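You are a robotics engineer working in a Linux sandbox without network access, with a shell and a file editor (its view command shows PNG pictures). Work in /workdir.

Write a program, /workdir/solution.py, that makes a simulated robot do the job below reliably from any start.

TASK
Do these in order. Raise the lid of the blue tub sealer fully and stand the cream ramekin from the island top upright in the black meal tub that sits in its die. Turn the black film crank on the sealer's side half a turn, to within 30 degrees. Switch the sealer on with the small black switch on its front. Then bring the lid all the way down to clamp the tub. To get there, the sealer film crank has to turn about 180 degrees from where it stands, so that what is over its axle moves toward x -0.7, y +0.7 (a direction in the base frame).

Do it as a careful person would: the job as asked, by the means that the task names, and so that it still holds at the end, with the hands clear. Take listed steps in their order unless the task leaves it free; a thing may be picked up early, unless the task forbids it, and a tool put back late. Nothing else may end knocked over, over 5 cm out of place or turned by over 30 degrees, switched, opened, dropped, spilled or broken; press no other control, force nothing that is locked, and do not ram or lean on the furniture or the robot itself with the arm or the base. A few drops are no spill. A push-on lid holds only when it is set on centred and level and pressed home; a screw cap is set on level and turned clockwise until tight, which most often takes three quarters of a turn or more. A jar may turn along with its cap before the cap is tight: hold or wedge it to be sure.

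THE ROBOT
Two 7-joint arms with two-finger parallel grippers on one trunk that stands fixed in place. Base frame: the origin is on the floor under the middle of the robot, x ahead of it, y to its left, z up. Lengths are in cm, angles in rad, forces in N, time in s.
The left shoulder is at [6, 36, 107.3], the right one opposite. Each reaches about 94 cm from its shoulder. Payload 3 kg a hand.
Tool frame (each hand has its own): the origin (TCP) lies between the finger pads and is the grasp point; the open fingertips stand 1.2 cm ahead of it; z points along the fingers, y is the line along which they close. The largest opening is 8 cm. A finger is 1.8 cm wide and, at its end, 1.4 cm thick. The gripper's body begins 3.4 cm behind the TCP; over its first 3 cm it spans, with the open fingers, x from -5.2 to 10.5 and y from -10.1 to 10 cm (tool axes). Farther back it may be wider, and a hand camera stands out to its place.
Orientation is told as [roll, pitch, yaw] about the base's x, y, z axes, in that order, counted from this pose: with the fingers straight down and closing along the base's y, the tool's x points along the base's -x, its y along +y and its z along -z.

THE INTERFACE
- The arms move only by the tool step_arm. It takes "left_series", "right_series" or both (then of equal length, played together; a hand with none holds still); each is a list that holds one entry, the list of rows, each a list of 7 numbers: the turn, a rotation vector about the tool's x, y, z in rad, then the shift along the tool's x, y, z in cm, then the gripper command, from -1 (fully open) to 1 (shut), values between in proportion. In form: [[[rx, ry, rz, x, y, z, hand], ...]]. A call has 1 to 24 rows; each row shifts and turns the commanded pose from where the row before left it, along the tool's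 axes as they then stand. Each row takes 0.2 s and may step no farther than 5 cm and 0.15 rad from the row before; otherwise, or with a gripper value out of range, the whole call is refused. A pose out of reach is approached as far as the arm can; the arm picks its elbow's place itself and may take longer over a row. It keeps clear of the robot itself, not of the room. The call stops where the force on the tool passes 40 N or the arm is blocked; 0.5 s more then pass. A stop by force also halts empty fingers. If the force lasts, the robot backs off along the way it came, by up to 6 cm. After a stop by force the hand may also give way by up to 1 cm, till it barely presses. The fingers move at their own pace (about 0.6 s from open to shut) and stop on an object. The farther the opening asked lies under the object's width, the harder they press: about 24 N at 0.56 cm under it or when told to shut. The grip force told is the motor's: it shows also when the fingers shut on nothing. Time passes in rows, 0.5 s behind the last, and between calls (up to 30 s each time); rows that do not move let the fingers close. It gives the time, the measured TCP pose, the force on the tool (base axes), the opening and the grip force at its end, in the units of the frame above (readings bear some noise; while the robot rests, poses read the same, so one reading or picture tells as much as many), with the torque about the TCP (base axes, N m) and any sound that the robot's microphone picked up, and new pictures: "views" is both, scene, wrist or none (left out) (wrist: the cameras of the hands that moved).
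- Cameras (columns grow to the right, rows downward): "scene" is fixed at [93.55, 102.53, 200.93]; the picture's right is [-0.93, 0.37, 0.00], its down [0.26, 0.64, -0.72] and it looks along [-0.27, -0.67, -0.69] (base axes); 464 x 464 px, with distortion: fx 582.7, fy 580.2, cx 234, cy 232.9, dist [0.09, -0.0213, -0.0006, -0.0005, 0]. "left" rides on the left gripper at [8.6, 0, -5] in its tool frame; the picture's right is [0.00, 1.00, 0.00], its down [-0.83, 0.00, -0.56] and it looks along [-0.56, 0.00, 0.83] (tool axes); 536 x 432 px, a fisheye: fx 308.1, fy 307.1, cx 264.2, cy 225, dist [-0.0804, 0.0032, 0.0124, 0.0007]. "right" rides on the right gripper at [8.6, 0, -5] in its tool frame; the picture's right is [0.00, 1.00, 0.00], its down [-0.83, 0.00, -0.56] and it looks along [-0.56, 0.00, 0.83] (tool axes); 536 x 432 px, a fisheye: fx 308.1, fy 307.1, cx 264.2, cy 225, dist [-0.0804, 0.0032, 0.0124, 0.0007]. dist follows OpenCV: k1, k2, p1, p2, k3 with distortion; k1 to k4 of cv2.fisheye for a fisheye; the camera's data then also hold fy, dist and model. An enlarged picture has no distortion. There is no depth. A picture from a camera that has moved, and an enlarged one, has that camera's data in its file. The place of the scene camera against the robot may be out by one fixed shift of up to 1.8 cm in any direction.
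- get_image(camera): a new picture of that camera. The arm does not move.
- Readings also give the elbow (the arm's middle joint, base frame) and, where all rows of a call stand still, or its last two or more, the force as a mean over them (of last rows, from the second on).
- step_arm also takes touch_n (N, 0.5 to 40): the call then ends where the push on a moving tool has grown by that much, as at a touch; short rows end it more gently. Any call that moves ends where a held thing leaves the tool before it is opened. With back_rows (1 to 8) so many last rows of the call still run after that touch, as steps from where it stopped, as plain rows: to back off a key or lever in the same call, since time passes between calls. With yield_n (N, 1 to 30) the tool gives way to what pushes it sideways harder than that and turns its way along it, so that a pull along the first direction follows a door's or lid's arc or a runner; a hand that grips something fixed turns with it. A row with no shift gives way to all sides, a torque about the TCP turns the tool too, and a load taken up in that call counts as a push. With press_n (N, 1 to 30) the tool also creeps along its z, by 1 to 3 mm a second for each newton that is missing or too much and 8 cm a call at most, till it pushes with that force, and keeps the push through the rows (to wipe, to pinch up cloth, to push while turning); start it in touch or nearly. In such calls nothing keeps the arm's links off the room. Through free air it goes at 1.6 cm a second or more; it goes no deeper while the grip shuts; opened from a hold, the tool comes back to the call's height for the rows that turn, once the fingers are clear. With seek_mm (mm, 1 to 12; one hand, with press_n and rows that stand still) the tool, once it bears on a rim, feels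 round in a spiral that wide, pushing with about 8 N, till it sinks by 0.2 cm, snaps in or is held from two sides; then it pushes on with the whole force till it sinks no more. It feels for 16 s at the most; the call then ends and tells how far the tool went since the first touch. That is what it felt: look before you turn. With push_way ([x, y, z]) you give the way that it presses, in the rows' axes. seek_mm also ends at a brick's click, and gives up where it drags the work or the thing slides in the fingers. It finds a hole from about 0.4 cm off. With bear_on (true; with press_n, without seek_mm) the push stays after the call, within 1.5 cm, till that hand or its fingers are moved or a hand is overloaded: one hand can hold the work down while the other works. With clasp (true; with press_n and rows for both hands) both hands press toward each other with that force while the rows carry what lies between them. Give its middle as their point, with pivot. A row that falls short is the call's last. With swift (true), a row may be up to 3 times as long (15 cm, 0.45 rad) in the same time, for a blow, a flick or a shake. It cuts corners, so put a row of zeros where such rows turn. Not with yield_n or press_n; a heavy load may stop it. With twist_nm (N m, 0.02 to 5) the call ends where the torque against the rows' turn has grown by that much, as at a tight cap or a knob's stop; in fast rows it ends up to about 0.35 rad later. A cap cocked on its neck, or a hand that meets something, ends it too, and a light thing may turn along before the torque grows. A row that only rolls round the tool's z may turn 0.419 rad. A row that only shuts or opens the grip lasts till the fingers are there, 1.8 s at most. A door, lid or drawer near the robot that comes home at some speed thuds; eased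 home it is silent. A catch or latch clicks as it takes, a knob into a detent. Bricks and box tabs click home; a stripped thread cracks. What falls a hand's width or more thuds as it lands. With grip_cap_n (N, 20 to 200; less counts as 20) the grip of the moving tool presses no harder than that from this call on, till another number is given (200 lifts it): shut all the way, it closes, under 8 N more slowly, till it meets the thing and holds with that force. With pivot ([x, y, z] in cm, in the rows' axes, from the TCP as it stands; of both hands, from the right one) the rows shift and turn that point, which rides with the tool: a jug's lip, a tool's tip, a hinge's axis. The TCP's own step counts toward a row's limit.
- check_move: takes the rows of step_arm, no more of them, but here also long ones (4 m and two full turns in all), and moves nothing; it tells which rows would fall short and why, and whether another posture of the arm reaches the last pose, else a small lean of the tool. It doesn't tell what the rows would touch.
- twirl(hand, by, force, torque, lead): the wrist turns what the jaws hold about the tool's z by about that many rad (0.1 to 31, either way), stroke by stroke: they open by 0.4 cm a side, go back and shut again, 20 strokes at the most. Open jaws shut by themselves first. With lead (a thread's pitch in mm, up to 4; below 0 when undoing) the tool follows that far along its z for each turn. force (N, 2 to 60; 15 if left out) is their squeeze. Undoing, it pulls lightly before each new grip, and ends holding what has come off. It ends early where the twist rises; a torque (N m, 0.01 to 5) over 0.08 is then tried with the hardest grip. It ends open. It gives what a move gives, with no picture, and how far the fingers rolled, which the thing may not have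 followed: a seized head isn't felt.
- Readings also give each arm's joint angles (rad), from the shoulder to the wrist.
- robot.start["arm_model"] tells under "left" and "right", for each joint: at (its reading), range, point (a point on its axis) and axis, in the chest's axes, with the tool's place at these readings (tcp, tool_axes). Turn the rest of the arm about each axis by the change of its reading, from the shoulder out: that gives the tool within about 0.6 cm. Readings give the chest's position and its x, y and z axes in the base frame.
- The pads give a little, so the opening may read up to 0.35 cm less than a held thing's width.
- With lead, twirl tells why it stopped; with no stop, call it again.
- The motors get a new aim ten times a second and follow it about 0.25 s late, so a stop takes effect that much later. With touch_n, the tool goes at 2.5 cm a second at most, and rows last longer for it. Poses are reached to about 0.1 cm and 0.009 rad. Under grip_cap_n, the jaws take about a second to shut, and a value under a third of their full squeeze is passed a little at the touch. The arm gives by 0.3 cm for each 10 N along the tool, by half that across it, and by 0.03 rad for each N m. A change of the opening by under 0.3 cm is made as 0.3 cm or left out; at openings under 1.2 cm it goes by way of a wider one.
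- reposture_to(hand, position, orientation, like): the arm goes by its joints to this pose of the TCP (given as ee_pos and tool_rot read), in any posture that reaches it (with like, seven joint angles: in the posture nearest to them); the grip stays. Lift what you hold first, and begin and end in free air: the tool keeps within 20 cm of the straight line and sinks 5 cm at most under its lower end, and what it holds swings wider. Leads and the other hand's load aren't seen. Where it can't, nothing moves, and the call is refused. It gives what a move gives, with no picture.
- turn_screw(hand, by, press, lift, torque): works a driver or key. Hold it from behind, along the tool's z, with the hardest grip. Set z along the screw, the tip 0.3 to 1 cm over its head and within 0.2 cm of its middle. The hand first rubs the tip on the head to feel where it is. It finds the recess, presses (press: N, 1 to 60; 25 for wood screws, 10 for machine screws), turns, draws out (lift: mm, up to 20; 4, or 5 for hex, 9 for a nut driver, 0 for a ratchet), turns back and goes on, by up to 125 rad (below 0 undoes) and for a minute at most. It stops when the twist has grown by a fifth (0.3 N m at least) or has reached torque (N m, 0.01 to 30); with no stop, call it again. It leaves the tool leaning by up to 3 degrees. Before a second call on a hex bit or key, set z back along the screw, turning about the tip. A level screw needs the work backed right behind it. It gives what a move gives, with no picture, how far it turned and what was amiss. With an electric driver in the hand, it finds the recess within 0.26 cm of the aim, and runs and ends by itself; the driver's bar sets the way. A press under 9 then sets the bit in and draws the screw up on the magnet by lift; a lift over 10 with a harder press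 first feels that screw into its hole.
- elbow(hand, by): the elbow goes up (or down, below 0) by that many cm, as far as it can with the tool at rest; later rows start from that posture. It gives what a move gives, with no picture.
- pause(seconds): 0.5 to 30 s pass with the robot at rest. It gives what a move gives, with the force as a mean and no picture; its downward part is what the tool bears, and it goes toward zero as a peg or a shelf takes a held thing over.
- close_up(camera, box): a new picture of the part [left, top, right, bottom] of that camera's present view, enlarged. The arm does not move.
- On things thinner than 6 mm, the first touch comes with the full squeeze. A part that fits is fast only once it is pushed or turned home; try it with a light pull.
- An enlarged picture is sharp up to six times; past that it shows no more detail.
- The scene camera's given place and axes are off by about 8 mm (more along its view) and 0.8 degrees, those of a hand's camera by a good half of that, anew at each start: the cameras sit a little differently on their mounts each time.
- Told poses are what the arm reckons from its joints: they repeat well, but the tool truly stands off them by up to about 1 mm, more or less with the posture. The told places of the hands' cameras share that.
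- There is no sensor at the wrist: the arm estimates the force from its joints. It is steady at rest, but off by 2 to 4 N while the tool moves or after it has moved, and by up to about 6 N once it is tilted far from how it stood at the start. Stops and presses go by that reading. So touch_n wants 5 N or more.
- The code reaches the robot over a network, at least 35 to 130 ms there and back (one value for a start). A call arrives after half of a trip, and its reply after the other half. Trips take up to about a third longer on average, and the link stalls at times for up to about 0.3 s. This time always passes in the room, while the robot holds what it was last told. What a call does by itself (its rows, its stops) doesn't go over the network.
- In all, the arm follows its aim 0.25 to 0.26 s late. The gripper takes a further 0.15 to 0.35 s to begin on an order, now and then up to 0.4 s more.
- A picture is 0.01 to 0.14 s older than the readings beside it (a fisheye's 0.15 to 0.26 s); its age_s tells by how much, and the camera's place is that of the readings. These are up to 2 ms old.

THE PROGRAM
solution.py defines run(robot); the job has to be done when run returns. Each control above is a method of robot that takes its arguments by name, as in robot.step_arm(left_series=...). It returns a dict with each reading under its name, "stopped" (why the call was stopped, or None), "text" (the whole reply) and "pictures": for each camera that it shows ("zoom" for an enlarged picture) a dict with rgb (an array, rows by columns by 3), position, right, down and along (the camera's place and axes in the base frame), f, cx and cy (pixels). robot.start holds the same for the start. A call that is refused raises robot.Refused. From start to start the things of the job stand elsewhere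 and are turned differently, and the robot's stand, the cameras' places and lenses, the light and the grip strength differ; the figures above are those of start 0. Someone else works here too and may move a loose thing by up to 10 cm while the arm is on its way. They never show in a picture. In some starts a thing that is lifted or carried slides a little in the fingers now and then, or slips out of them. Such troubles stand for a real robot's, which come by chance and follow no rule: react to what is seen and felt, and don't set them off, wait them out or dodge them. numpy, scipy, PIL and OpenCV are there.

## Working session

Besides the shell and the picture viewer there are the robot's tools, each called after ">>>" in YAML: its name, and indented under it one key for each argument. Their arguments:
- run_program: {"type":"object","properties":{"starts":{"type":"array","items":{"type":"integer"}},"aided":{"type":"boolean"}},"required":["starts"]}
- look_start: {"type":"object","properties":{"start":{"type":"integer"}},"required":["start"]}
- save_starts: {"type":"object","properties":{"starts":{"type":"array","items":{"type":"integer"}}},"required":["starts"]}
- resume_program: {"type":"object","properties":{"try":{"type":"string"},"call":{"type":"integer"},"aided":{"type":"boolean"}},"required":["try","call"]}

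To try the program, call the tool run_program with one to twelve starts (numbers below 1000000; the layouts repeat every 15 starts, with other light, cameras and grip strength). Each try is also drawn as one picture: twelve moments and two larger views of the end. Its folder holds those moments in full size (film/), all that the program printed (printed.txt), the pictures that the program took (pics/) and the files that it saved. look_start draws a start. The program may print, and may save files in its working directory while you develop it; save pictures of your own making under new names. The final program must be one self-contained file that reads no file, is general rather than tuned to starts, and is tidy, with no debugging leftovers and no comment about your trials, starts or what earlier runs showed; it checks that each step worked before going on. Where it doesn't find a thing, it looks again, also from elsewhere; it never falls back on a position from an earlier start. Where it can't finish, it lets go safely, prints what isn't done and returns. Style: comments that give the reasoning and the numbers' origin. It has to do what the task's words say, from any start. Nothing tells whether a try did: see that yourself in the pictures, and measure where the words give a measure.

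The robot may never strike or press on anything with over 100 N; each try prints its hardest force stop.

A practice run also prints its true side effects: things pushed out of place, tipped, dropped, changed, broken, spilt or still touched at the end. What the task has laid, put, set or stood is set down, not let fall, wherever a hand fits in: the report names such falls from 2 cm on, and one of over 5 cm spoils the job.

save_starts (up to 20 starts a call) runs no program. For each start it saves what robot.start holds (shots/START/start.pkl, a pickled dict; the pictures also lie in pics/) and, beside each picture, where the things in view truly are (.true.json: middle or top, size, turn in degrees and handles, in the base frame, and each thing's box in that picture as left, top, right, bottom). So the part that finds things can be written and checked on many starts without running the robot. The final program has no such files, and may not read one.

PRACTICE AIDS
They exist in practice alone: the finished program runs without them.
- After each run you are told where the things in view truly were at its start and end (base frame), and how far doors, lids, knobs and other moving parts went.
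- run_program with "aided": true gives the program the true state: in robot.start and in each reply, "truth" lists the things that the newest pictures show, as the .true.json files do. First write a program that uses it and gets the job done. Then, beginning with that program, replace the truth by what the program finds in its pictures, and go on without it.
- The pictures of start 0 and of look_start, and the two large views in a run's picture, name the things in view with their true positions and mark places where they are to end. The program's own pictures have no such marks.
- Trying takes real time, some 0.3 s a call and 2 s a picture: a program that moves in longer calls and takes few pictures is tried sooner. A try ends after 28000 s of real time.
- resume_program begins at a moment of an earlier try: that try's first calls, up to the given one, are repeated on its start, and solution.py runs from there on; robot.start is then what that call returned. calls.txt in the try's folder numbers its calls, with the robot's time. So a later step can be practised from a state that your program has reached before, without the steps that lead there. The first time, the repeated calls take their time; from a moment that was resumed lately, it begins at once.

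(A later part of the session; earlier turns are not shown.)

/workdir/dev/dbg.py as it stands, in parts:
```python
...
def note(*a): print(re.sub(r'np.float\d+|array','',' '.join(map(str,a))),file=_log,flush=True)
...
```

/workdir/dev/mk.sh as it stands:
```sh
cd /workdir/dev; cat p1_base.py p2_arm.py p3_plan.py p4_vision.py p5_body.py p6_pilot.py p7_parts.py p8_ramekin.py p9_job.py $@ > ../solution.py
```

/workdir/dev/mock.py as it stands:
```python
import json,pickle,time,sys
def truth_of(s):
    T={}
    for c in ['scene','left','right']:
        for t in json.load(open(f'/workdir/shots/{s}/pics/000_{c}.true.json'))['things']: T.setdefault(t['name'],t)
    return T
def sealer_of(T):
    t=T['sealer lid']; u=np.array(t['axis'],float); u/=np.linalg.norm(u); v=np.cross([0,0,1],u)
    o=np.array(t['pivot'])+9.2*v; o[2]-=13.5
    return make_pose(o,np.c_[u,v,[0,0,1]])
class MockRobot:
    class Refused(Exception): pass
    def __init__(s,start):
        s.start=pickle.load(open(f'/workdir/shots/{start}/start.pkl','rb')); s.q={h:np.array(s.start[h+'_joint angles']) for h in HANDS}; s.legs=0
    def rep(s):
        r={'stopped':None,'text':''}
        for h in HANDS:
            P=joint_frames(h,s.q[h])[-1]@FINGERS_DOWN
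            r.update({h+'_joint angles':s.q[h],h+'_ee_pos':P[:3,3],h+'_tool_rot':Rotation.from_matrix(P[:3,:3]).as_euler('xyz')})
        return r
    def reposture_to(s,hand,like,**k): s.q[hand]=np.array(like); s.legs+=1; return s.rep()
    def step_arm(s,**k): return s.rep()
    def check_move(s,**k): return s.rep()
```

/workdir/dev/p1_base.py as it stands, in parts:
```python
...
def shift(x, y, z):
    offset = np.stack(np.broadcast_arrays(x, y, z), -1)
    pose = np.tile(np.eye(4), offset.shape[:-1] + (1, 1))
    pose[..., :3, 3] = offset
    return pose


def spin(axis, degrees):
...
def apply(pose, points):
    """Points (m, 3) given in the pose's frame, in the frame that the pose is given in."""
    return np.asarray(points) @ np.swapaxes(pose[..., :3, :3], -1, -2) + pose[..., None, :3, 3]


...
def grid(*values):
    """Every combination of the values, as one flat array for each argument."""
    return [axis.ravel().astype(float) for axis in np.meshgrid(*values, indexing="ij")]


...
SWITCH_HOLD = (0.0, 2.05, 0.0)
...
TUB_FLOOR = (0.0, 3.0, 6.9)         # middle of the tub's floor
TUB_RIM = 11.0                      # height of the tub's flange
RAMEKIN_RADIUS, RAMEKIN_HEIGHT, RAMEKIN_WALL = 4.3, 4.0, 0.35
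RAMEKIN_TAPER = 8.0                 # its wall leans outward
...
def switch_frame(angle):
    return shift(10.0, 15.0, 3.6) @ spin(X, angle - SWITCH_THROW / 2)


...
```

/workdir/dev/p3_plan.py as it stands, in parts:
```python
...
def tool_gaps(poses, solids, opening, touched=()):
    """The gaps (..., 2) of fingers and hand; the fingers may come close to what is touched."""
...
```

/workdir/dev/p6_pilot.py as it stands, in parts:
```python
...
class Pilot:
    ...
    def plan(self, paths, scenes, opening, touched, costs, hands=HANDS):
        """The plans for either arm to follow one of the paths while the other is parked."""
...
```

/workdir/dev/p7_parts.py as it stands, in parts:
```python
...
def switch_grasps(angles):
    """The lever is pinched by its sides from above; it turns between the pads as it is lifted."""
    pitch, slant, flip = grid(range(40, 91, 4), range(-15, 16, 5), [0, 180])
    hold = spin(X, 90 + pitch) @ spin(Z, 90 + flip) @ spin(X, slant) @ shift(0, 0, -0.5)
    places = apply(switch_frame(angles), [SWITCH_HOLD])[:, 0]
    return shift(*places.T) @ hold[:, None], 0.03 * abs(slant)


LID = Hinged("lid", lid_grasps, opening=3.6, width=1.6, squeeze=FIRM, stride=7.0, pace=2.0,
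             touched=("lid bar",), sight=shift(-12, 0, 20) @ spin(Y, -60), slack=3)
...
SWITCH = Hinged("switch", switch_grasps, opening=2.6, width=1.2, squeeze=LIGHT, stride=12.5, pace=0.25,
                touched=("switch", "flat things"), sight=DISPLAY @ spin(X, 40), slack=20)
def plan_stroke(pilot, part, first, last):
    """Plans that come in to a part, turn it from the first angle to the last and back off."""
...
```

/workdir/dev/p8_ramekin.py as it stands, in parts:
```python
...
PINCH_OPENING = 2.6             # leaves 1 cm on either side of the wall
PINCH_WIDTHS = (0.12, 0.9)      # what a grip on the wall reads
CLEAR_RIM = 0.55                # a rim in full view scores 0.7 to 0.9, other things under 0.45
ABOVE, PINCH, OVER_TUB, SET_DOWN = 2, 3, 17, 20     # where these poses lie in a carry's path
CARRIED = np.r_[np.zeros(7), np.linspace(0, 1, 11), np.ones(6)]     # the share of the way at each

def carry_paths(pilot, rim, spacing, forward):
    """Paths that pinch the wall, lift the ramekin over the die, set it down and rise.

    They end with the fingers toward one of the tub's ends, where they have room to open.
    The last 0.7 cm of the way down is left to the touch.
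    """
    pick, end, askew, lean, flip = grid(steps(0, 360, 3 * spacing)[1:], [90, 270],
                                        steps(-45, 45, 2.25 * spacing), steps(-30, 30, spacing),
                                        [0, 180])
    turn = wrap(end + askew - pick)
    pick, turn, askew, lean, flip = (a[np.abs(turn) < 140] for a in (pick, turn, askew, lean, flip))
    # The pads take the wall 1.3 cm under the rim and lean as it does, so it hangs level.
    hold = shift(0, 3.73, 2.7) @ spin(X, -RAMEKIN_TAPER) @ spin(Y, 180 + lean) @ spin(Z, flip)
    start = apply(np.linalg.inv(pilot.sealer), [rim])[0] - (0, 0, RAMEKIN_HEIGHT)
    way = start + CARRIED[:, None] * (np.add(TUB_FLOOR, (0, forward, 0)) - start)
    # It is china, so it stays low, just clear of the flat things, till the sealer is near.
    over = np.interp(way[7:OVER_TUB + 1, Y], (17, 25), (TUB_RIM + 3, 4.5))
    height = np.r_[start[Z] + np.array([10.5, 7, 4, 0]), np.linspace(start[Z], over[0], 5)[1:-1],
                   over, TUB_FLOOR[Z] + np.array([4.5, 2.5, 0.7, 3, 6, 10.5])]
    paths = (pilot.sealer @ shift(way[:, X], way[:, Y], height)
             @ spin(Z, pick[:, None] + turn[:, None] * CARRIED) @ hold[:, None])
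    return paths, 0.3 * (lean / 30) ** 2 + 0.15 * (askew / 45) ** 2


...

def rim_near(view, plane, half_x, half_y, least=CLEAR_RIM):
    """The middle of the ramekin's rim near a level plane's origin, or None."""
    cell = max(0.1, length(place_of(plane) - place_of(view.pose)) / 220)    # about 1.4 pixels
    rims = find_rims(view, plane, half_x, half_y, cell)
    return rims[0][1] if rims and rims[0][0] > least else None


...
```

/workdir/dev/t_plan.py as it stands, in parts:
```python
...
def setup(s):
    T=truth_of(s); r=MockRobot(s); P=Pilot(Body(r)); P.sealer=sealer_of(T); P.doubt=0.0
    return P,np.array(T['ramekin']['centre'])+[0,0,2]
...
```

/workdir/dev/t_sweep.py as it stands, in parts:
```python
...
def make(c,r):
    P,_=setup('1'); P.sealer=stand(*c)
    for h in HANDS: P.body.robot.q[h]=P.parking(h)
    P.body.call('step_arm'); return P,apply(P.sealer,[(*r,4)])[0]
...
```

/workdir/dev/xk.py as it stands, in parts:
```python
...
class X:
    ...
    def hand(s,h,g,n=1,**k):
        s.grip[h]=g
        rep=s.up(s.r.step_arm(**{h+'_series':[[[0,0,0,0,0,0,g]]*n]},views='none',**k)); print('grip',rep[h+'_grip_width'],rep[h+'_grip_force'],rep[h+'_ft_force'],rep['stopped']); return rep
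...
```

View /workdir/pics/m.png

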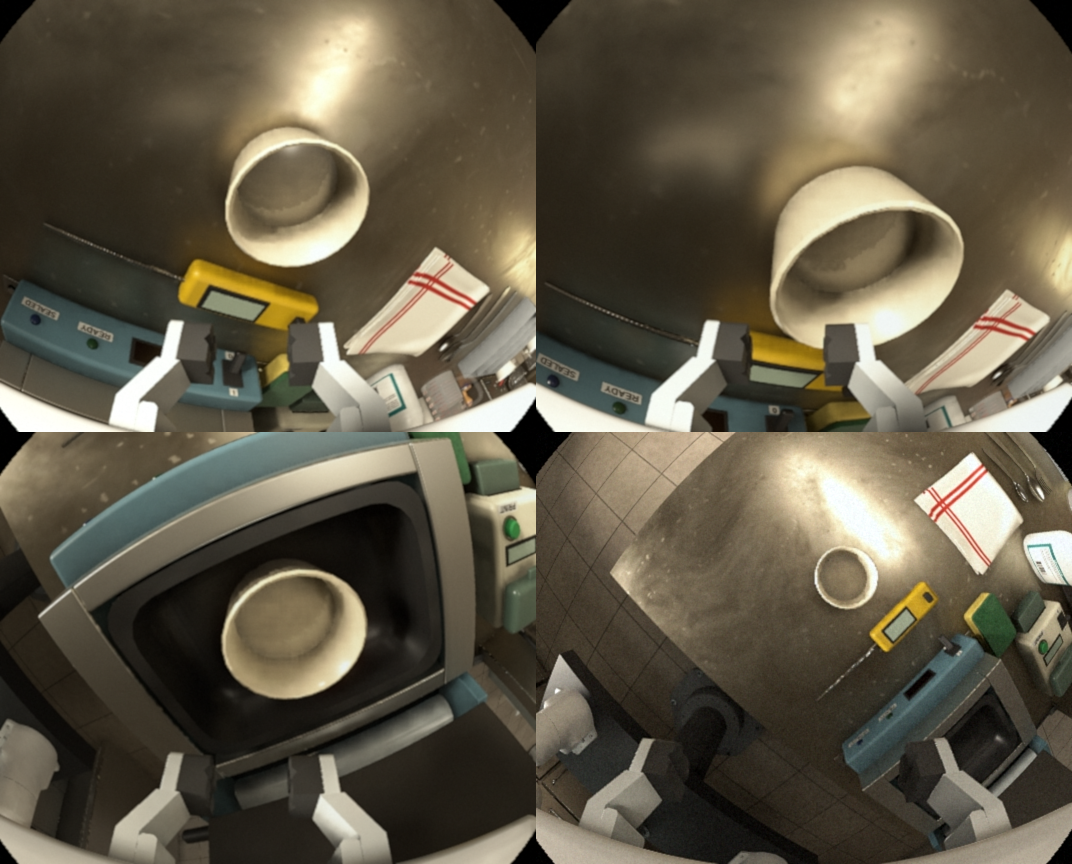

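```bash
cd /workdir/dev && cp p8_ramekin.py p8_old.txt && python - <<'E'
s=open('p8_ramekin.py').read()
a=s.index('def carry_paths'); b=s.index('def rim_near')
new='''def carry_paths(pilot, rim, random, count):
    """Random paths that pinch the wall, lift the ramekin over the die, set it down and rise.

    They end with the fingers toward one of the tub's ends, where they have room to open.
    The last 0.7 cm of the way down is left to the touch.
    """
    end, flip = random.choice([-1, 1], count), random.choice([0, 180], count)
    # Past a lean of 30 degrees the hand would touch the rim.  The tub is 17 x 12 cm inside,
    # so the ramekin may stand a little off its middle: along it, and away from the open lid.
    turn, askew, lean, along, forward = (random.uniform(*ends, count) for ends in (
        (-140, 140), (-45, 45), (-30, 30), (-0.7, 2.0), (0, 0.5)))
    # The pads take the wall 1.3 cm under the rim and lean as it does, so it hangs level.
    hold = shift(0, 3.73, 2.7) @ spin(X, -RAMEKIN_TAPER) @ spin(Y, 180 + lean) @ spin(Z, flip)
    start = apply(np.linalg.inv(pilot.sealer), [rim])[0] - (0, 0, RAMEKIN_HEIGHT)
    way = start + CARRIED[:, None] * (TUB_FLOOR - start)
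    # It is china, so it stays low, just clear of the flat things, till the sealer is near.
    over = np.interp(way[7:OVER_TUB + 1, Y], (17, 25), (TUB_RIM + 3, 4.5))
    height = np.r_[start[Z] + np.array([10.5, 7, 4, 0]), np.linspace(start[Z], over[0], 5)[1:-1],
                   over, TUB_FLOOR[Z] + np.array([4.5, 2.5, 0.7, 3, 6, 10.5])]
    places = shift(way[:, X] + np.outer(end * along, CARRIED),
                   way[:, Y] + np.outer(forward, CARRIED), height)
    headings = spin(Z, (90 * end + askew)[:, None] - np.outer(turn, 1 - CARRIED))
    costs = 0.3 * (lean / 30) ** 2 + 0.15 * (askew / 45) ** 2 + 0.1 * along**2
    return pilot.sealer @ places @ headings @ hold[:, None], costs


def plan_carry(pilot, rim):
    """The search goes on while the best plan leaves little room, but is content with ever less."""
    solids = pilot.solids()
    del solids["ramekin"]
    random = np.random.default_rng(0)
    plans = []
    for enough in np.linspace(2.3, 1.0, 20):
        paths, costs = carry_paths(pilot, rim, random, 2000)
        plans += pilot.plan(paths, [solids] * len(CARRIED), PINCH_OPENING,
                            ("flat things", "die", "tub flange"), costs)
        plans.sort(key=lambda plan: -plan.score)
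        if plans and plans[0].score > enough:
            break
    return plans


'''
s=s[:a]+new+s[b:]
s=s.replace("CLEAR_RIM = 0.55                # a rim in full view scores 0.7 to 0.9, other things under 0.45","CLEAR_RIM = 0.6                 # a rim in full view scores 0.7 to 0.9, other things up to 0.5")
open('p8_ramekin.py','w').write(s)
s=open('p7_parts.py').read()
old=s[s.index('    pitch, slant, flip = grid(range(40, 91, 4)'):s.index('LID = Hinged')]
new='''    pitch, slant, twist, flip = grid(range(42, 87, 4), range(-10, 11, 5), range(-20, 21, 10),
                                     [0, 180])
    hold = spin(X, 90 + pitch) @ spin(Y, slant) @ spin(Z, 90 + twist + flip) @ shift(0, 0, -0.5)
    places = apply(switch_frame(angles), [SWITCH_HOLD])[:, 0]
    return shift(*places.T) @ hold[:, None], 0.03 * abs(slant) + 0.5 * (twist / 20) ** 2


'''
s=s.replace(old,new)
open('p7_parts.py','w').write(s)
E
sh mk.sh; cat > t_sw5.py <<'E'
from t_sweep import *
import warnings; warnings.simplefilter('ignore')
C=[((-90,-16,-45),(-8.5,35.8)),((-90,-16,-45),(-15.5,29)),((0,-71,25),(15.2,34.5)),((0,-71,25),(12.3,41.6)),((45,-76,45),(-5.6,19.3)),((0,-71,0),(-11,31))]+[(c,(-10,30)) for c in [(-90,-21,-45),(-90,9,-45),(-90,24,-45),(-90,4,-50),(-90,-6,-50),(-90,-16,-50),(-90,-26,-50),(-90,-16,-55),(-45,-76,-10),(-45,-71,-15),(-90,-46,-45),(-90,-31,-45)]]
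for c,r in C[int(sys.argv[1])::2]:
    P,rim=make(c,r); print(c,r,end=' '); t0=time.time()
    def sc(pl): return f'{pl[0].hand[0]}{pl[0].score:.2f}' if pl else '-'
    P.angles['lid']=85; print('carry',sc(plan_carry(P,rim)),f'{time.time()-t0:.0f}s',end=' '); P.loaded=True
    print('sw',sc(plan_stroke(P,SWITCH,0,50)),flush=True)
E
export OMP_NUM_THREADS=1 OPENBLAS_NUM_THREADS=1
(python t_sw5.py 0 > o1.txt 2>&1 &) ; timeout 560 python t_sw5.py 1 > o2.txt 2>&1; sleep 25; cat o1.txt o2.txt
```

```text
(-90, -16, -45) (-8.5, 35.8) carry l1.20 8s sw r1.87
(0, -71, 25) (15.2, 34.5) carry l1.16 2s sw r1.21
(45, -76, 45) (-5.6, 19.3) carry l2.62 2s sw l2.46
(-90, -21, -45) (-10, 30) carry l0.69 22s sw r1.70
(-90, 24, -45) (-10, 30) carry - 30s sw l2.03
(-90, -6, -50) (-10, 30) carry - 14s sw r1.28
(-90, -26, -50) (-10, 30) carry r1.28 11s sw -
(-45, -76, -10) (-10, 30) carry r2.60 1s sw r1.20
(-90, -46, -45) (-10, 30) carry r2.31 2s sw r0.95
(-90, -16, -45) (-15.5, 29) carry l1.68 17s sw r1.87
(0, -71, 25) (12.3, 41.6) carry l1.16 1s sw r1.21
(0, -71, 0) (-11, 31) carry l2.68 1s sw l2.44
(-90, 9, -45) (-10, 30) carry l1.10 28s sw l2.34
(-90, 4, -50) (-10, 30) carry - 15s sw l1.24
(-90, -16, -50) (-10, 30) carry - 11s sw -
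(-90, -16, -55) (-10, 30) carry - 6s sw -
(-45, -71, -15) (-10, 30) carry r2.55 1s sw r0.78
(-90, -31, -45) (-10, 30) carry r2.12 6s sw -
```

```bash
cd /workdir/dev && cat > e9.py <<'E'

import zlib
def _h(n): return zlib.crc32(_P[0].body.robot.start['pictures']['scene']['rgb'].tobytes())//n
_sg=switch_grasps
def _forced(angles):
    p,c=_sg(angles); tw=grid(range(42, 87, 4), range(-10, 11, 5), range(-20, 21, 10),[0, 180])[2]
    return p,np.where(abs(tw)==20,c-0.5,np.inf)
SWITCH=SWITCH._replace(grasps=_forced)
class _R:
    def __init__(s,r): s.r=r
    def choice(s,*a): return s.r.choice(*a)
    def uniform(s,a,b,n):
        if b==2.0: v=(a,b)[_h(1)%2]; note('ALONG',v); return np.full(n,v)
        if b==0.5: return np.full(n,b)
        if b==45: return s.r.choice([-45,45,0],n)
        if b==30: return s.r.choice([-30,30],n)
        return s.r.uniform(a,b,n)
_cp=carry_paths
def carry_paths(pilot,rim,random,count):
    p,c=_cp(pilot,rim,_R(random),count); return p,0*c
E
sh mk.sh dbg.py e9.py; grep -h "BEGIN" ../runs/020_start72/log.txt | cut -c1-70
```

```text
BEGIN right score 2.89 best 2.89 choice 152 len 1 {'lid': 3.0, 'crank'
BEGIN right score 2.49 best 2.49 choice 273 len 1 {'lid': 3.0, 'crank'
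BEGIN right score 1.87 best 1.87 choice 103 len 1 {'lid': 3.0, 'crank'
BEGIN left score 2.75 best 2.75 choice 112 len 1 {'lid': 3.0, 'crank':
BEGIN left score 2.09 best 2.09 choice 143 len 1 {'lid': 3.0, 'crank':
BEGIN left score 1.08 best 1.08 choice 172 len 1 {'lid': 3.0, 'crank':
BEGIN right score 2.54 best 2.54 choice 93 len 17 {'lid': 3.0, 'crank'
BEGIN left score 2.85 best 2.85 choice 252 len 1 {'lid': (85.2), 'cran
BEGIN right score 2.55 best 2.55 choice 329 len 24 {'lid': (85.2), 'cr
BEGIN right score 2.31 best 2.31 choice 93 len 14 {'lid': (85.2), 'cra
BEGIN right score 2.01 best 2.01 choice 159 len 14 {'lid': (85.2), 'cr
BEGIN right score 1.2 best 1.2 choice 115 len 9 {'lid': (85.2), 'crank
BEGIN right score 2.55 best 2.55 choice 93 len 18 {'lid': (85.2), 'cra
```

>>> run_program:
  starts: [60,64,65,68,71,87,118]
  aided: true

```text
start 60: the program ran to its end; ended at 133 s after 95 calls; force stops 0; side effects: none; picture: runs/021_start60/film.png
truly, at the start (base frame, cm): sealer lid middle [83.9, 23.6, 101.6], turned to 3.0 degrees (shut 0.0, open 85.0); ramekin middle [68.0, 31.6, 90.0], turned 170.0 degrees; sealer film crank middle [94.6, 11.6, 97.2], turned to -0.0 degrees (shut 0.0, open 360.0); tub sealer power switch middle [81.0, 40.6, 90.9], turned to -0.0 degrees (shut 0.0, open 50.0)
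truly, at the end (base frame, cm): sealer lid middle [91.0, 16.5, 113.0], turned to 85.0 degrees (shut 0.0, open 85.0); ramekin middle [68.0, 31.6, 90.0], turned 170.0 degrees; meal tub middle [83.4, 24.0, 96.7], turned 45.0 degrees; sealer film crank middle [94.6, 11.6, 97.2], turned to -0.0 degrees (shut 0.0, open 360.0); tub sealer power switch middle [81.0, 40.6, 90.9], turned to -0.0 degrees (shut 0.0, open 50.0)
truly, parts that move: sealer lid turns from 0 (shut) to 85 (open) degrees: 3 at the start, 2.6 to 85 on the way, 85 at the end; sealer film crank turns from 0 (shut) to 360 (open) degrees: -0 at the start, -0 to -0 on the way, -0 at the end; tub sealer power switch turns from 0 (shut) to 50 (open) degrees: -0 at the start, -0 to -0 on the way, -0 at the end; label printer print button slides from 0 (shut) to 5 (open) mm: -0 at the start, -0 to -0 on the way, -0 at the end; thermometer switch slides from 0 (shut) to 12 (open) mm: 0 at the start, 0 to 0 on the way, 0 at the end; printer roll cover turns from 0 (shut) to 95 (open) degrees: -0 at the start, -0 to -0 on the way, -0 at the end; label printer power switch turns from 0 (shut) to 50 (open) degrees: -0 at the start, -0 to -0 on the way, -0 at the end; spray bottle trigger turns from 0 (shut) to 20 (open) degrees: -0 at the start, -0 to -0 on the way, -0 at the end
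Trying again: found no clear way for either arm.
Trying again: found no clear way for either arm.
Trying again: found no clear way for either arm.
Trying again: found no clear way for either arm.
Stopped: found no clear way for either arm.  Not done: stand the ramekin in the tub, turn the film crank, switch the sealer on, clamp the lid, take the hands clear.

start 64: the program ran to its end; ended at 135 s after 83 calls; force stops 0; side effects: none; picture: runs/021_start64/film.png
truly, at the start (base frame, cm): sealer lid middle [30.7, -69.7, 101.6], turned to 3.0 degrees (shut 0.0, open 85.0); ramekin middle [36.8, -42.3, 90.0], turned -135.0 degrees; sealer film crank middle [18.6, -80.4, 97.2], turned to -0.0 degrees (shut 0.0, open 360.0); tub sealer power switch middle [47.7, -66.8, 90.9], turned to -0.0 degrees (shut 0.0, open 50.0)
truly, at the end (base frame, cm): sealer lid middle [23.5, -76.9, 113.0], turned to 85.0 degrees (shut 0.0, open 85.0); ramekin middle [36.8, -42.3, 90.0], turned -135.0 degrees; meal tub middle [31.1, -69.3, 96.7], turned -45.0 degrees; sealer film crank middle [18.6, -80.4, 97.2], turned to -0.0 degrees (shut 0.0, open 360.0); tub sealer power switch middle [47.7, -66.8, 90.9], turned to -0.0 degrees (shut 0.0, open 50.0)
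truly, parts that move: sealer lid turns from 0 (shut) to 85 (open) degrees: 3 at the start, 2.7 to 85 on the way, 85 at the end; sealer film crank turns from 0 (shut) to 360 (open) degrees: -0 at the start, -0 to -0 on the way, -0 at the end; tub sealer power switch turns from 0 (shut) to 50 (open) degrees: -0 at the start, -0 to -0 on the way, -0 at the end; label printer print button slides from 0 (shut) to 5 (open) mm: -0 at the start, -0 to -0 on the way, -0 at the end; spray bottle trigger turns from 0 (shut) to 20 (open) degrees: -0 at the start, -0 to -0 on the way, -0 at the end; printer roll cover turns from 0 (shut) to 95 (open) degrees: -0 at the start, -0 to -0 on the way, -0 at the end; thermometer switch slides from 0 (shut) to 12 (open) mm: 0 at the start, 0 to 0 on the way, 0 at the end; label printer power switch turns from 0 (shut) to 50 (open) degrees: -0 at the start, -0 to -0 on the way, -0 at the end
Trying again: found no clear way for either arm.
Trying again: found no clear way for either arm.
Trying again: found no clear way for either arm.
Trying again: found no clear way for either arm.
Stopped: found no clear way for either arm.  Not done: stand the ramekin in the tub, turn the film crank, switch the sealer on, clamp the lid, take the hands clear.

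start 65: the program ran to its end; ended at 151 s after 97 calls; force stops 0; side effects: none; picture: runs/021_start65/film.png
truly, at the start (base frame, cm): sealer lid middle [69.7, 30.7, 101.6], turned to 3.0 degrees (shut 0.0, open 85.0); ramekin middle [40.0, 48.1, 90.0], turned 138.0 degrees; sealer film crank middle [80.4, 18.6, 97.2], turned to -0.0 degrees (shut 0.0, open 360.0); tub sealer power switch middle [66.9, 47.7, 90.9], turned to -0.0 degrees (shut 0.0, open 50.0)
truly, at the end (base frame, cm): sealer lid middle [76.9, 23.5, 113.0], turned to 85.0 degrees (shut 0.0, open 85.0); ramekin middle [40.0, 48.1, 90.0], turned 138.0 degrees; meal tub middle [69.3, 31.1, 96.7], turned 45.0 degrees; sealer film crank middle [80.4, 18.6, 97.2], turned to -0.0 degrees (shut 0.0, open 360.0); tub sealer power switch middle [66.9, 47.7, 90.9], turned to -0.0 degrees (shut 0.0, open 50.0)
truly, parts that move: sealer lid turns from 0 (shut) to 85 (open) degrees: 3 at the start, 3 to 85 on the way, 85 at the end; sealer film crank turns from 0 (shut) to 360 (open) degrees: -0 at the start, -0 to -0 on the way, -0 at the end; tub sealer power switch turns from 0 (shut) to 50 (open) degrees: -0 at the start, -0 to -0 on the way, -0 at the end; label printer print button slides from 0 (shut) to 5 (open) mm: -0 at the start, -0 to -0 on the way, -0 at the end; printer roll cover turns from 0 (shut) to 95 (open) degrees: -0 at the start, -0 to -0 on the way, -0 at the end; label printer power switch turns from 0 (shut) to 50 (open) degrees: -0 at the start, -0 to -0 on the way, -0 at the end; thermometer switch slides from 0 (shut) to 12 (open) mm: 0 at the start, 0 to 0 on the way, 0 at the end; spray bottle trigger turns from 0 (shut) to 20 (open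) degrees: -0 at the start, -0 to -0 on the way, -0 at the end
Trying again: found no clear way for either arm.
Trying again: found no clear way for either arm.
Trying again: found no clear way for either arm.
Trying again: found no clear way for either arm.
Stopped: found no clear way for either arm.  Not done: stand the ramekin in the tub, turn the film crank, switch the sealer on, clamp the lid, take the hands clear.

start 68: the program ran to its end; ended at 139 s after 90 calls; force stops 0; side effects: none; picture: runs/021_start68/film.png
truly, at the start (base frame, cm): sealer lid middle [71.0, 22.4, 101.6], turned to 3.0 degrees (shut 0.0, open 85.0); ramekin middle [65.6, 48.8, 90.0], turned -163.0 degrees; sealer film crank middle [70.1, 6.3, 97.2], turned to -0.0 degrees (shut 0.0, open 360.0); tub sealer power switch middle [81.0, 36.5, 90.9], turned to -0.0 degrees (shut 0.0, open 50.0)
truly, at the end (base frame, cm): sealer lid middle [71.0, 12.3, 113.0], turned to 85.0 degrees (shut 0.0, open 85.0); ramekin middle [65.6, 48.8, 90.0], turned -163.0 degrees; meal tub middle [71.0, 23.0, 96.7], turned 0.0 degrees; sealer film crank middle [70.1, 6.3, 97.2], turned to -0.0 degrees (shut 0.0, open 360.0); tub sealer power switch middle [81.0, 36.5, 90.9], turned to -0.0 degrees (shut 0.0, open 50.0)
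truly, parts that move: sealer lid turns from 0 (shut) to 85 (open) degrees: 3 at the start, 2.9 to 85 on the way, 85 at the end; sealer film crank turns from 0 (shut) to 360 (open) degrees: -0 at the start, -0 to -0 on the way, -0 at the end; tub sealer power switch turns from 0 (shut) to 50 (open) degrees: -0 at the start, -0 to -0 on the way, -0 at the end; label printer print button slides from 0 (shut) to 5 (open) mm: -0 at the start, -0 to -0 on the way, -0 at the end; printer roll cover turns from 0 (shut) to 95 (open) degrees: -0 at the start, -0 to -0 on the way, -0 at the end; spray bottle trigger turns from 0 (shut) to 20 (open) degrees: -0 at the start, -0 to -0 on the way, -0 at the end; label printer power switch turns from 0 (shut) to 50 (open) degrees: -0 at the start, -0 to -0 on the way, -0 at the end; fork drawer slides from 0 (shut) to 384 (open) mm: 0 at the start, 0 to 0 on the way, 0 at the end
Trying again: found no clear way for either arm.
Trying again: found no clear way for either arm.
Trying again: found no clear way for either arm.
Trying again: found no clear way for either arm.
Stopped: found no clear way for either arm.  Not done: stand the ramekin in the tub, turn the film crank, switch the sealer on, clamp the lid, take the hands clear.

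start 71: the program ran to its end; ended at 135 s after 93 calls; force stops 0; side effects: none; picture: runs/021_start71/film.png
truly, at the start (base frame, cm): sealer lid middle [71.0, 2.4, 101.6], turned to 3.0 degrees (shut 0.0, open 85.0); ramekin middle [64.3, 34.4, 90.0], turned -12.0 degrees; sealer film crank middle [70.0, -13.7, 97.2], turned to -0.0 degrees (shut 0.0, open 360.0); tub sealer power switch middle [81.0, 16.4, 90.9], turned to -0.0 degrees (shut 0.0, open 50.0)
truly, at the end (base frame, cm): sealer lid middle [71.0, -7.7, 113.0], turned to 85.0 degrees (shut 0.0, open 85.0); ramekin middle [64.3, 34.4, 90.0], turned -12.0 degrees; meal tub middle [71.0, 3.0, 96.7], turned 0.0 degrees; sealer film crank middle [70.0, -13.7, 97.2], turned to -0.0 degrees (shut 0.0, open 360.0); tub sealer power switch middle [81.0, 16.4, 90.9], turned to -0.0 degrees (shut 0.0, open 50.0)
truly, parts that move: sealer lid turns from 0 (shut) to 85 (open) degrees: 3 at the start, 2.8 to 85 on the way, 85 at the end; sealer film crank turns from 0 (shut) to 360 (open) degrees: -0 at the start, -0 to -0 on the way, -0 at the end; tub sealer power switch turns from 0 (shut) to 50 (open) degrees: -0 at the start, -0 to -0 on the way, -0 at the end; label printer print button slides from 0 (shut) to 5 (open) mm: -0 at the start, -0 to -0 on the way, -0 at the end; printer roll cover turns from 0 (shut) to 95 (open) degrees: -0 at the start, -0 to -0 on the way, -0 at the end; spray bottle trigger turns from 0 (shut) to 20 (open) degrees: -0 at the start, -0 to -0 on the way, -0 at the end; label printer power switch turns from 0 (shut) to 50 (open) degrees: -0 at the start, -0 to -0 on the way, -0 at the end; thermometer switch slides from 0 (shut) to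 12 (open) mm: 0 at the start, 0 to 0 on the way, 0 at the end
Trying again: found no clear way for either arm.
Trying again: found no clear way for either arm.
Trying again: found no clear way for either arm.
Trying again: found no clear way for either arm.
Stopped: found no clear way for either arm.  Not done: stand the ramekin in the tub, turn the film crank, switch the sealer on, clamp the lid, take the hands clear.

start 87: the program ran to its end; ended at 149 s after 100 calls; force stops 0; side effects: none; picture: runs/021_start87/film.png
truly, at the start (base frame, cm): sealer lid middle [71.0, -22.6, 101.6], turned to 3.0 degrees (shut 0.0, open 85.0); ramekin middle [76.2, 9.0, 90.0], turned 96.0 degrees; sealer film crank middle [70.1, -38.7, 97.2], turned to -0.0 degrees (shut 0.0, open 360.0); tub sealer power switch middle [81.0, -8.5, 90.9], turned to -0.0 degrees (shut 0.0, open 50.0)
truly, at the end (base frame, cm): sealer lid middle [71.0, -32.7, 113.0], turned to 85.0 degrees (shut 0.0, open 85.0); ramekin middle [76.2, 9.0, 90.0], turned 96.0 degrees; meal tub middle [71.0, -22.0, 96.7], turned 0.0 degrees; sealer film crank middle [70.1, -38.7, 97.2], turned to -0.0 degrees (shut 0.0, open 360.0); tub sealer power switch middle [81.0, -8.5, 90.9], turned to -0.0 degrees (shut 0.0, open 50.0)
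truly, parts that move: sealer lid turns from 0 (shut) to 85 (open) degrees: 3 at the start, 3 to 85 on the way, 85 at the end; sealer film crank turns from 0 (shut) to 360 (open) degrees: -0 at the start, -0 to -0 on the way, -0 at the end; tub sealer power switch turns from 0 (shut) to 50 (open) degrees: -0 at the start, -0 to -0 on the way, -0 at the end; printer roll cover turns from 0 (shut) to 95 (open) degrees: -0 at the start, -0 to -0 on the way, -0 at the end; spray bottle trigger turns from 0 (shut) to 20 (open) degrees: -0 at the start, -0 to -0 on the way, -0 at the end; thermometer switch slides from 0 (shut) to 12 (open) mm: 0 at the start, 0 to 0 on the way, 0 at the end; label printer print button slides from 0 (shut) to 5 (open) mm: -0 at the start, -0 to -0 on the way, -0 at the end; label printer power switch turns from 0 (shut) to 50 (open) degrees: -0 at the start, -0 to -0 on the way, -0 at the end
Trying again: found no clear way for either arm.
Trying again: found no clear way for either arm.
Trying again: found no clear way for either arm.
Trying again: found no clear way for either arm.
Stopped: found no clear way for either arm.  Not done: stand the ramekin in the tub, turn the film crank, switch the sealer on, clamp the lid, take the hands clear.

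start 118: the program ran to its end; ended at 144 s after 86 calls; force stops 0; side effects: none; picture: runs/021_start118/film.png
truly, at the start (base frame, cm): sealer lid middle [47.4, -16.0, 101.6], turned to 3.0 degrees (shut 0.0, open 85.0); ramekin middle [74.0, -0.5, 90.0], turned 61.0 degrees; sealer film crank middle [31.3, -15.1, 97.2], turned to -0.0 degrees (shut 0.0, open 360.0); tub sealer power switch middle [61.4, -26.0, 90.9], turned to -0.0 degrees (shut 0.0, open 50.0); spray bottle trigger middle [52.3, -54.5, 110.5], turned to -0.0 degrees (shut 0.0, open 20.0); label printer plug middle [29.2, -45.0, 107.5], turned 90.0 degrees
truly, at the end (base frame, cm): sealer lid middle [37.3, -16.0, 113.0], turned to 85.0 degrees (shut 0.0, open 85.0); ramekin middle [74.0, -0.5, 90.0], turned 61.0 degrees; meal tub middle [48.0, -16.0, 96.7], turned -90.0 degrees; sealer film crank middle [31.3, -15.1, 97.2], turned to -0.0 degrees (shut 0.0, open 360.0); tub sealer power switch middle [61.4, -26.0, 90.9], turned to -0.0 degrees (shut 0.0, open 50.0); label printer plug middle [29.2, -45.0, 107.5], turned 90.0 degrees
truly, parts that move: sealer lid turns from 0 (shut) to 85 (open) degrees: 3 at the start, 2.9 to 85 on the way, 85 at the end; sealer film crank turns from 0 (shut) to 360 (open) degrees: -0 at the start, -0 to -0 on the way, -0 at the end; tub sealer power switch turns from 0 (shut) to 50 (open) degrees: -0 at the start, -0 to -0 on the way, -0 at the end; spray bottle trigger turns from 0 (shut) to 20 (open) degrees: -0 at the start, -0 to -0 on the way, -0 at the end; label printer print button slides from 0 (shut) to 5 (open) mm: -0 at the start, -0 to -0 on the way, -0 at the end; printer roll cover turns from 0 (shut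) to 95 (open) degrees: -0 at the start, -0 to -0 on the way, -0 at the end; label printer power switch turns from 0 (shut) to 50 (open) degrees: -0 at the start, -0 to -0 on the way, -0 at the end; thermometer switch slides from 0 (shut) to 12 (open) mm: 0 at the start, 0 to 0 on the way, 0 at the end
Trying again: found no clear way for either arm.
Trying again: found no clear way for either arm.
Trying again: found no clear way for either arm.
Trying again: found no clear way for either arm.
Stopped: found no clear way for either arm.  Not done: stand the ramekin in the tub, turn the film crank, switch the sealer on, clamp the lid, take the hands clear.
```

```bash
cd /workdir/dev && sh mk.sh && cat > t_lean.py <<'E'
from t_plan import *
P,rim=setup('0'); P.angles['lid']=85; solids=P.solids(); del solids['ramekin']
class R:
    def __init__(s,l): s.r=np.random.default_rng(0); s.l=l
    def choice(s,*a): return s.r.choice(*a)
    def uniform(s,a,b,n): return s.r.choice([-s.l,s.l],n) if b==30 else s.r.uniform(a,b,n)
for l in (0,10,15,20,22,24,26,28,30):
    p,c=carry_paths(P,rim,R(l),600); g=np.array([tool_gaps(p[:,t],solids,2.6,("flat things", "die", "tub flange"))[:,1] for t in range(24)])
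    print(l,'hand gap at pinch',g[PINCH].max().round(2),'at set-down',g[SET_DOWN].max().round(2),'plans',len(P.plan(p,[solids]*24,2.6,("flat things", "die", "tub flange"),c)))
E
python t_lean.py
```

```text
0 hand gap at pinch 1.46 at set-down 1.72 plans 539
10 hand gap at pinch 1.58 at set-down 1.72 plans 651
15 hand gap at pinch 1.42 at set-down 1.57 plans 714
20 hand gap at pinch 1.16 at set-down 1.31 plans 126
22 hand gap at pinch 0.97 at set-down 1.19 plans 43
24 hand gap at pinch 0.78 at set-down 1.07 plans 0
26 hand gap at pinch 0.58 at set-down 0.97 plans 0
28 hand gap at pinch 0.38 at set-down 0.84 plans 0
30 hand gap at pinch 0.18 at set-down 0.75 plans 0
```

```bash
cd /workdir/dev && python - <<'E'
s=open('p8_ramekin.py').read()
s=s.replace("""    # Past a lean of 30 degrees the hand would touch the rim.  The tub is 17 x 12 cm inside,
    # so the ramekin may stand a little off its middle: along it, and away from the open lid.
""","""    # Past a lean of 24 degrees the hand comes too low.  The tub is 17 x 12 cm inside, so the
    # ramekin may stand a little off its middle: along it, and away from the open lid.
""").replace("(-30, 30), (-0.7","(-24, 24), (-0.7")
open('p8_ramekin.py','w').write(s)
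s=open('e9.py').read().replace("if b==30: return s.r.choice([-30,30],n)","if b==24: return s.r.choice([-20,20],n)")
open('e9.py','w').write(s)
E
sh mk.sh e9.py && cat > t_e9.py <<'E'
from t_plan import *
solution.note=lambda *a:None
for s in ('0','4','5','8','11','12','13'):
    P,rim=setup(s); solution._P=[P]; P.angles['lid']=85
    sc=lambda pl: f'{pl[0].hand[0]}{pl[0].score:.2f}' if pl else '-'
    print(s,sc(plan_carry(P,rim)),end=' '); P.loaded=True; print(sc(plan_stroke(P,SWITCH,0,50)),flush=True)
E
python t_e9.py; sh mk.sh dbg.py e9.py
```

```text
0 l2.01 l2.09
4 r1.98 r2.04
5 l1.96 l2.10
8 l2.07 l2.10
11 l2.06 l2.12
12 r1.95 -
13 l1.32 r1.98
```

>>> run_program:
  starts: [60,64,65,68,71,118]
  aided: true

```text
start 60: the program ran to its end; ended at 269 s after 174 calls; force stops 0; side effects: none; picture: runs/022_start60/film.png
truly, at the start (base frame, cm): sealer lid middle [83.9, 23.6, 101.6], turned to 3.0 degrees (shut 0.0, open 85.0); ramekin middle [68.0, 31.6, 90.0], turned 170.0 degrees; sealer film crank middle [94.6, 11.6, 97.2], turned to -0.0 degrees (shut 0.0, open 360.0); tub sealer power switch middle [81.0, 40.6, 90.9], turned to -0.0 degrees (shut 0.0, open 50.0)
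truly, at the end (base frame, cm): sealer lid middle [91.0, 16.5, 113.0], turned to 85.0 degrees (shut 0.0, open 85.0); ramekin middle [82.5, 23.7, 96.9], turned -170.0 degrees; meal tub middle [83.1, 23.9, 96.7], turned 45.0 degrees; sealer film crank middle [94.6, 11.6, 96.8], turned to 181.6 degrees (shut 0.0, open 360.0); tub sealer power switch middle [81.0, 40.6, 90.9], turned to 0.4 degrees (shut 0.0, open 50.0)
truly, parts that move: sealer lid turns from 0 (shut) to 85 (open) degrees: 3 at the start, 2.9 to 85 on the way, 85 at the end; sealer film crank turns from 0 (shut) to 360 (open) degrees: -0 at the start, -0 to 181.6 on the way, 181.6 at the end; tub sealer power switch turns from 0 (shut) to 50 (open) degrees: -0 at the start, -0 to 0.4 on the way, 0.4 at the end; label printer print button slides from 0 (shut) to 5 (open) mm: -0 at the start, -0 to -0 on the way, -0 at the end; thermometer switch slides from 0 (shut) to 12 (open) mm: 0 at the start, 0 to 0 on the way, 0 at the end; printer roll cover turns from 0 (shut) to 95 (open) degrees: -0 at the start, -0 to -0 on the way, -0 at the end; label printer power switch turns from 0 (shut) to 50 (open) degrees: -0 at the start, -0 to -0 on the way, -0 at the end; spray bottle trigger turns from 0 (shut) to 20 (open) degrees: -0 at the start, -0 to -0 on the way, -0 at the end
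Trying again: the fingers missed the switch.
Trying again: the fingers missed the switch.
Trying again: the fingers missed the switch.
Trying again: the fingers missed the switch.
Stopped: the fingers missed the switch.  Not done: switch the sealer on, clamp the lid, take the hands clear.

start 64: the program ran to its end; ended at 324 s after 209 calls; force stops 0; side effects: none; picture: runs/022_start64/film.png
truly, at the start (base frame, cm): sealer lid middle [30.7, -69.7, 101.6], turned to 3.0 degrees (shut 0.0, open 85.0); ramekin middle [36.8, -42.3, 90.0], turned -135.0 degrees; sealer film crank middle [18.6, -80.4, 97.2], turned to -0.0 degrees (shut 0.0, open 360.0); tub sealer power switch middle [47.7, -66.8, 90.9], turned to -0.0 degrees (shut 0.0, open 50.0)
truly, at the end (base frame, cm): sealer lid middle [23.5, -76.9, 113.0], turned to 85.0 degrees (shut 0.0, open 85.0); ramekin middle [30.5, -68.1, 96.9], turned -111.0 degrees; meal tub middle [30.9, -68.9, 96.7], turned -45.0 degrees; sealer film crank middle [18.7, -80.4, 96.8], turned to 176.2 degrees (shut 0.0, open 360.0); tub sealer power switch middle [47.7, -66.8, 90.9], turned to 0.1 degrees (shut 0.0, open 50.0)
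truly, parts that move: sealer lid turns from 0 (shut) to 85 (open) degrees: 3 at the start, 3 to 85 on the way, 85 at the end; sealer film crank turns from 0 (shut) to 360 (open) degrees: -0 at the start, -0 to 176.3 on the way, 176.2 at the end; tub sealer power switch turns from 0 (shut) to 50 (open) degrees: -0 at the start, -0 to 1.3 on the way, 0.1 at the end; label printer print button slides from 0 (shut) to 5 (open) mm: -0 at the start, -0 to -0 on the way, -0 at the end; spray bottle trigger turns from 0 (shut) to 20 (open) degrees: -0 at the start, -0 to -0 on the way, -0 at the end; printer roll cover turns from 0 (shut) to 95 (open) degrees: -0 at the start, -0 to -0 on the way, -0 at the end; thermometer switch slides from 0 (shut) to 12 (open) mm: 0 at the start, 0 to 0 on the way, 0 at the end; label printer power switch turns from 0 (shut) to 50 (open) degrees: -0 at the start, -0 to -0 on the way, -0 at the end
Trying again: the fingers missed the switch.
Trying again: the fingers missed the switch.
Trying again: the fingers missed the switch.
Trying again: the fingers missed the switch.
Stopped: the fingers missed the switch.  Not done: switch the sealer on, clamp the lid, take the hands clear.

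start 65: the program ran to its end; ended at 299 s after 182 calls; force stops 0; side effects: none; picture: runs/022_start65/film.png
truly, at the start (base frame, cm): sealer lid middle [69.7, 30.7, 101.6], turned to 3.0 degrees (shut 0.0, open 85.0); ramekin middle [40.0, 48.1, 90.0], turned 138.0 degrees; sealer film crank middle [80.4, 18.6, 97.2], turned to -0.0 degrees (shut 0.0, open 360.0); tub sealer power switch middle [66.9, 47.7, 90.9], turned to -0.0 degrees (shut 0.0, open 50.0)
truly, at the end (base frame, cm): sealer lid middle [76.9, 23.5, 113.0], turned to 85.0 degrees (shut 0.0, open 85.0); ramekin middle [68.1, 30.8, 96.9], turned 157.0 degrees; meal tub middle [69.0, 31.0, 96.7], turned 45.0 degrees; sealer film crank middle [80.4, 18.6, 96.8], turned to 178.8 degrees (shut 0.0, open 360.0); tub sealer power switch middle [66.9, 47.7, 90.9], turned to 0.2 degrees (shut 0.0, open 50.0)
truly, parts that move: sealer lid turns from 0 (shut) to 85 (open) degrees: 3 at the start, 3 to 85 on the way, 85 at the end; sealer film crank turns from 0 (shut) to 360 (open) degrees: -0 at the start, -0 to 179 on the way, 178.8 at the end; tub sealer power switch turns from 0 (shut) to 50 (open) degrees: -0 at the start, -0 to 0.6 on the way, 0.2 at the end; label printer print button slides from 0 (shut) to 5 (open) mm: -0 at the start, -0 to -0 on the way, -0 at the end; printer roll cover turns from 0 (shut) to 95 (open) degrees: -0 at the start, -0 to -0 on the way, -0 at the end; label printer power switch turns from 0 (shut) to 50 (open) degrees: -0 at the start, -0 to -0 on the way, -0 at the end; thermometer switch slides from 0 (shut) to 12 (open) mm: 0 at the start, 0 to 0 on the way, 0 at the end; kitchen scale tare button slides from 0 (shut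) to 2 (open) mm: -0 at the start, -0 to -0 on the way, -0 at the end
Trying again: the fingers missed the switch.
Trying again: the fingers missed the switch.
Trying again: the fingers missed the switch.
Trying again: the fingers missed the switch.
Stopped: the fingers missed the switch.  Not done: switch the sealer on, clamp the lid, take the hands clear.

start 68: the program ran to its end; ended at 284 s after 173 calls; force stops 0; side effects: none; picture: runs/022_start68/film.png
truly, at the start (base frame, cm): sealer lid middle [71.0, 22.4, 101.6], turned to 3.0 degrees (shut 0.0, open 85.0); ramekin middle [65.6, 48.8, 90.0], turned -163.0 degrees; sealer film crank middle [70.1, 6.3, 97.2], turned to -0.0 degrees (shut 0.0, open 360.0); tub sealer power switch middle [81.0, 36.5, 90.9], turned to -0.0 degrees (shut 0.0, open 50.0)
truly, at the end (base frame, cm): sealer lid middle [71.0, 12.3, 113.0], turned to 85.0 degrees (shut 0.0, open 85.0); ramekin middle [72.8, 23.3, 96.9], turned 167.0 degrees; meal tub middle [70.8, 23.1, 96.7], turned 0.0 degrees; sealer film crank middle [70.1, 6.3, 96.8], turned to 181.7 degrees (shut 0.0, open 360.0); tub sealer power switch middle [81.0, 36.5, 90.9], turned to 0.2 degrees (shut 0.0, open 50.0)
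truly, parts that move: sealer lid turns from 0 (shut) to 85 (open) degrees: 3 at the start, 2.9 to 85 on the way, 85 at the end; sealer film crank turns from 0 (shut) to 360 (open) degrees: -0 at the start, -0 to 181.7 on the way, 181.7 at the end; tub sealer power switch turns from 0 (shut) to 50 (open) degrees: -0 at the start, -0 to 0.5 on the way, 0.2 at the end; label printer print button slides from 0 (shut) to 5 (open) mm: -0 at the start, -0 to -0 on the way, -0 at the end; printer roll cover turns from 0 (shut) to 95 (open) degrees: -0 at the start, -0 to -0 on the way, -0 at the end; spray bottle trigger turns from 0 (shut) to 20 (open) degrees: -0 at the start, -0 to -0 on the way, -0 at the end; label printer power switch turns from 0 (shut) to 50 (open) degrees: -0 at the start, -0 to -0 on the way, -0 at the end; fork drawer slides from 0 (shut) to 384 (open) mm: 0 at the start, 0 to 0 on the way, 0 at the end
Trying again: the fingers missed the switch.
Trying again: the fingers missed the switch.
Trying again: the fingers missed the switch.
Trying again: the fingers missed the switch.
Stopped: the fingers missed the switch.  Not done: switch the sealer on, clamp the lid, take the hands clear.

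start 71: the program ran to its end; ended at 265 s after 176 calls; force stops 0; side effects: none; picture: runs/022_start71/film.png
truly, at the start (base frame, cm): sealer lid middle [71.0, 2.4, 101.6], turned to 3.0 degrees (shut 0.0, open 85.0); ramekin middle [64.3, 34.4, 90.0], turned -12.0 degrees; sealer film crank middle [70.0, -13.7, 97.2], turned to -0.0 degrees (shut 0.0, open 360.0); tub sealer power switch middle [81.0, 16.4, 90.9], turned to -0.0 degrees (shut 0.0, open 50.0)
truly, at the end (base frame, cm): sealer lid middle [71.0, -7.7, 113.0], turned to 85.0 degrees (shut 0.0, open 85.0); ramekin middle [69.6, 3.3, 96.9], turned -22.0 degrees; meal tub middle [70.5, 3.1, 96.7], turned 0.0 degrees; sealer film crank middle [70.0, -13.7, 96.8], turned to 179.6 degrees (shut 0.0, open 360.0); tub sealer power switch middle [81.0, 16.4, 90.9], turned to 0.4 degrees (shut 0.0, open 50.0)
truly, parts that move: sealer lid turns from 0 (shut) to 85 (open) degrees: 3 at the start, 3 to 85 on the way, 85 at the end; sealer film crank turns from 0 (shut) to 360 (open) degrees: -0 at the start, -1.8 to 179.6 on the way, 179.6 at the end; tub sealer power switch turns from 0 (shut) to 50 (open) degrees: -0 at the start, -0 to 0.5 on the way, 0.4 at the end; label printer print button slides from 0 (shut) to 5 (open) mm: -0 at the start, -0 to -0 on the way, -0 at the end; printer roll cover turns from 0 (shut) to 95 (open) degrees: -0 at the start, -0 to -0 on the way, -0 at the end; spray bottle trigger turns from 0 (shut) to 20 (open) degrees: -0 at the start, -0 to -0 on the way, -0 at the end; label printer power switch turns from 0 (shut) to 50 (open) degrees: -0 at the start, -0 to -0 on the way, -0 at the end; thermometer switch slides from 0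 (shut) to 12 (open) mm: 0 at the start, 0 to 0 on the way, 0 at the end
Trying again: the fingers missed the switch.
Trying again: the fingers missed the switch.
Trying again: the fingers missed the switch.
Trying again: the fingers missed the switch.
Stopped: the fingers missed the switch.  Not done: switch the sealer on, clamp the lid, take the hands clear.

start 118: the program ran to its end; ended at 317 s after 192 calls; force stops 0; side effects: none; picture: runs/022_start118/film.png
truly, at the start (base frame, cm): sealer lid middle [47.4, -16.0, 101.6], turned to 3.0 degrees (shut 0.0, open 85.0); ramekin middle [74.0, -0.5, 90.0], turned 61.0 degrees; sealer film crank middle [31.3, -15.1, 97.2], turned to -0.0 degrees (shut 0.0, open 360.0); tub sealer power switch middle [61.4, -26.0, 90.9], turned to -0.0 degrees (shut 0.0, open 50.0); spray bottle trigger middle [52.3, -54.5, 110.5], turned to -0.0 degrees (shut 0.0, open 20.0); label printer plug middle [29.2, -45.0, 107.5], turned 90.0 degrees
truly, at the end (base frame, cm): sealer lid middle [37.3, -16.0, 113.0], turned to 84.9 degrees (shut 0.0, open 85.0); ramekin middle [48.2, -15.0, 96.9], turned -67.0 degrees; meal tub middle [48.1, -15.9, 96.7], turned -90.0 degrees; sealer film crank middle [31.3, -15.1, 96.8], turned to 177.9 degrees (shut 0.0, open 360.0); tub sealer power switch middle [61.4, -26.0, 90.9], turned to 0.0 degrees (shut 0.0, open 50.0); label printer plug middle [29.2, -45.0, 107.5], turned 90.0 degrees
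truly, parts that move: sealer lid turns from 0 (shut) to 85 (open) degrees: 3 at the start, 2.9 to 85 on the way, 84.9 at the end; sealer film crank turns from 0 (shut) to 360 (open) degrees: -0 at the start, -0.1 to 177.9 on the way, 177.9 at the end; tub sealer power switch turns from 0 (shut) to 50 (open) degrees: -0 at the start, -0 to 0.7 on the way, 0 at the end; spray bottle trigger turns from 0 (shut) to 20 (open) degrees: -0 at the start, -0 to -0 on the way, -0 at the end; label printer print button slides from 0 (shut) to 5 (open) mm: -0 at the start, -0 to -0 on the way, -0 at the end; printer roll cover turns from 0 (shut) to 95 (open) degrees: -0 at the start, -0 to -0 on the way, -0 at the end; label printer power switch turns from 0 (shut) to 50 (open) degrees: -0 at the start, -0 to -0 on the way, -0 at the end; thermometer switch slides from 0 (shut) to 12 (open) mm: 0 at the start, 0 to 0 on the way, 0 at the end
Trying again: the fingers missed the switch.
Trying again: the fingers missed the switch.
Trying again: the fingers missed the switch.
Trying again: the fingers missed the switch.
Stopped: the fingers missed the switch.  Not done: switch the sealer on, clamp the lid, take the hands clear.
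```

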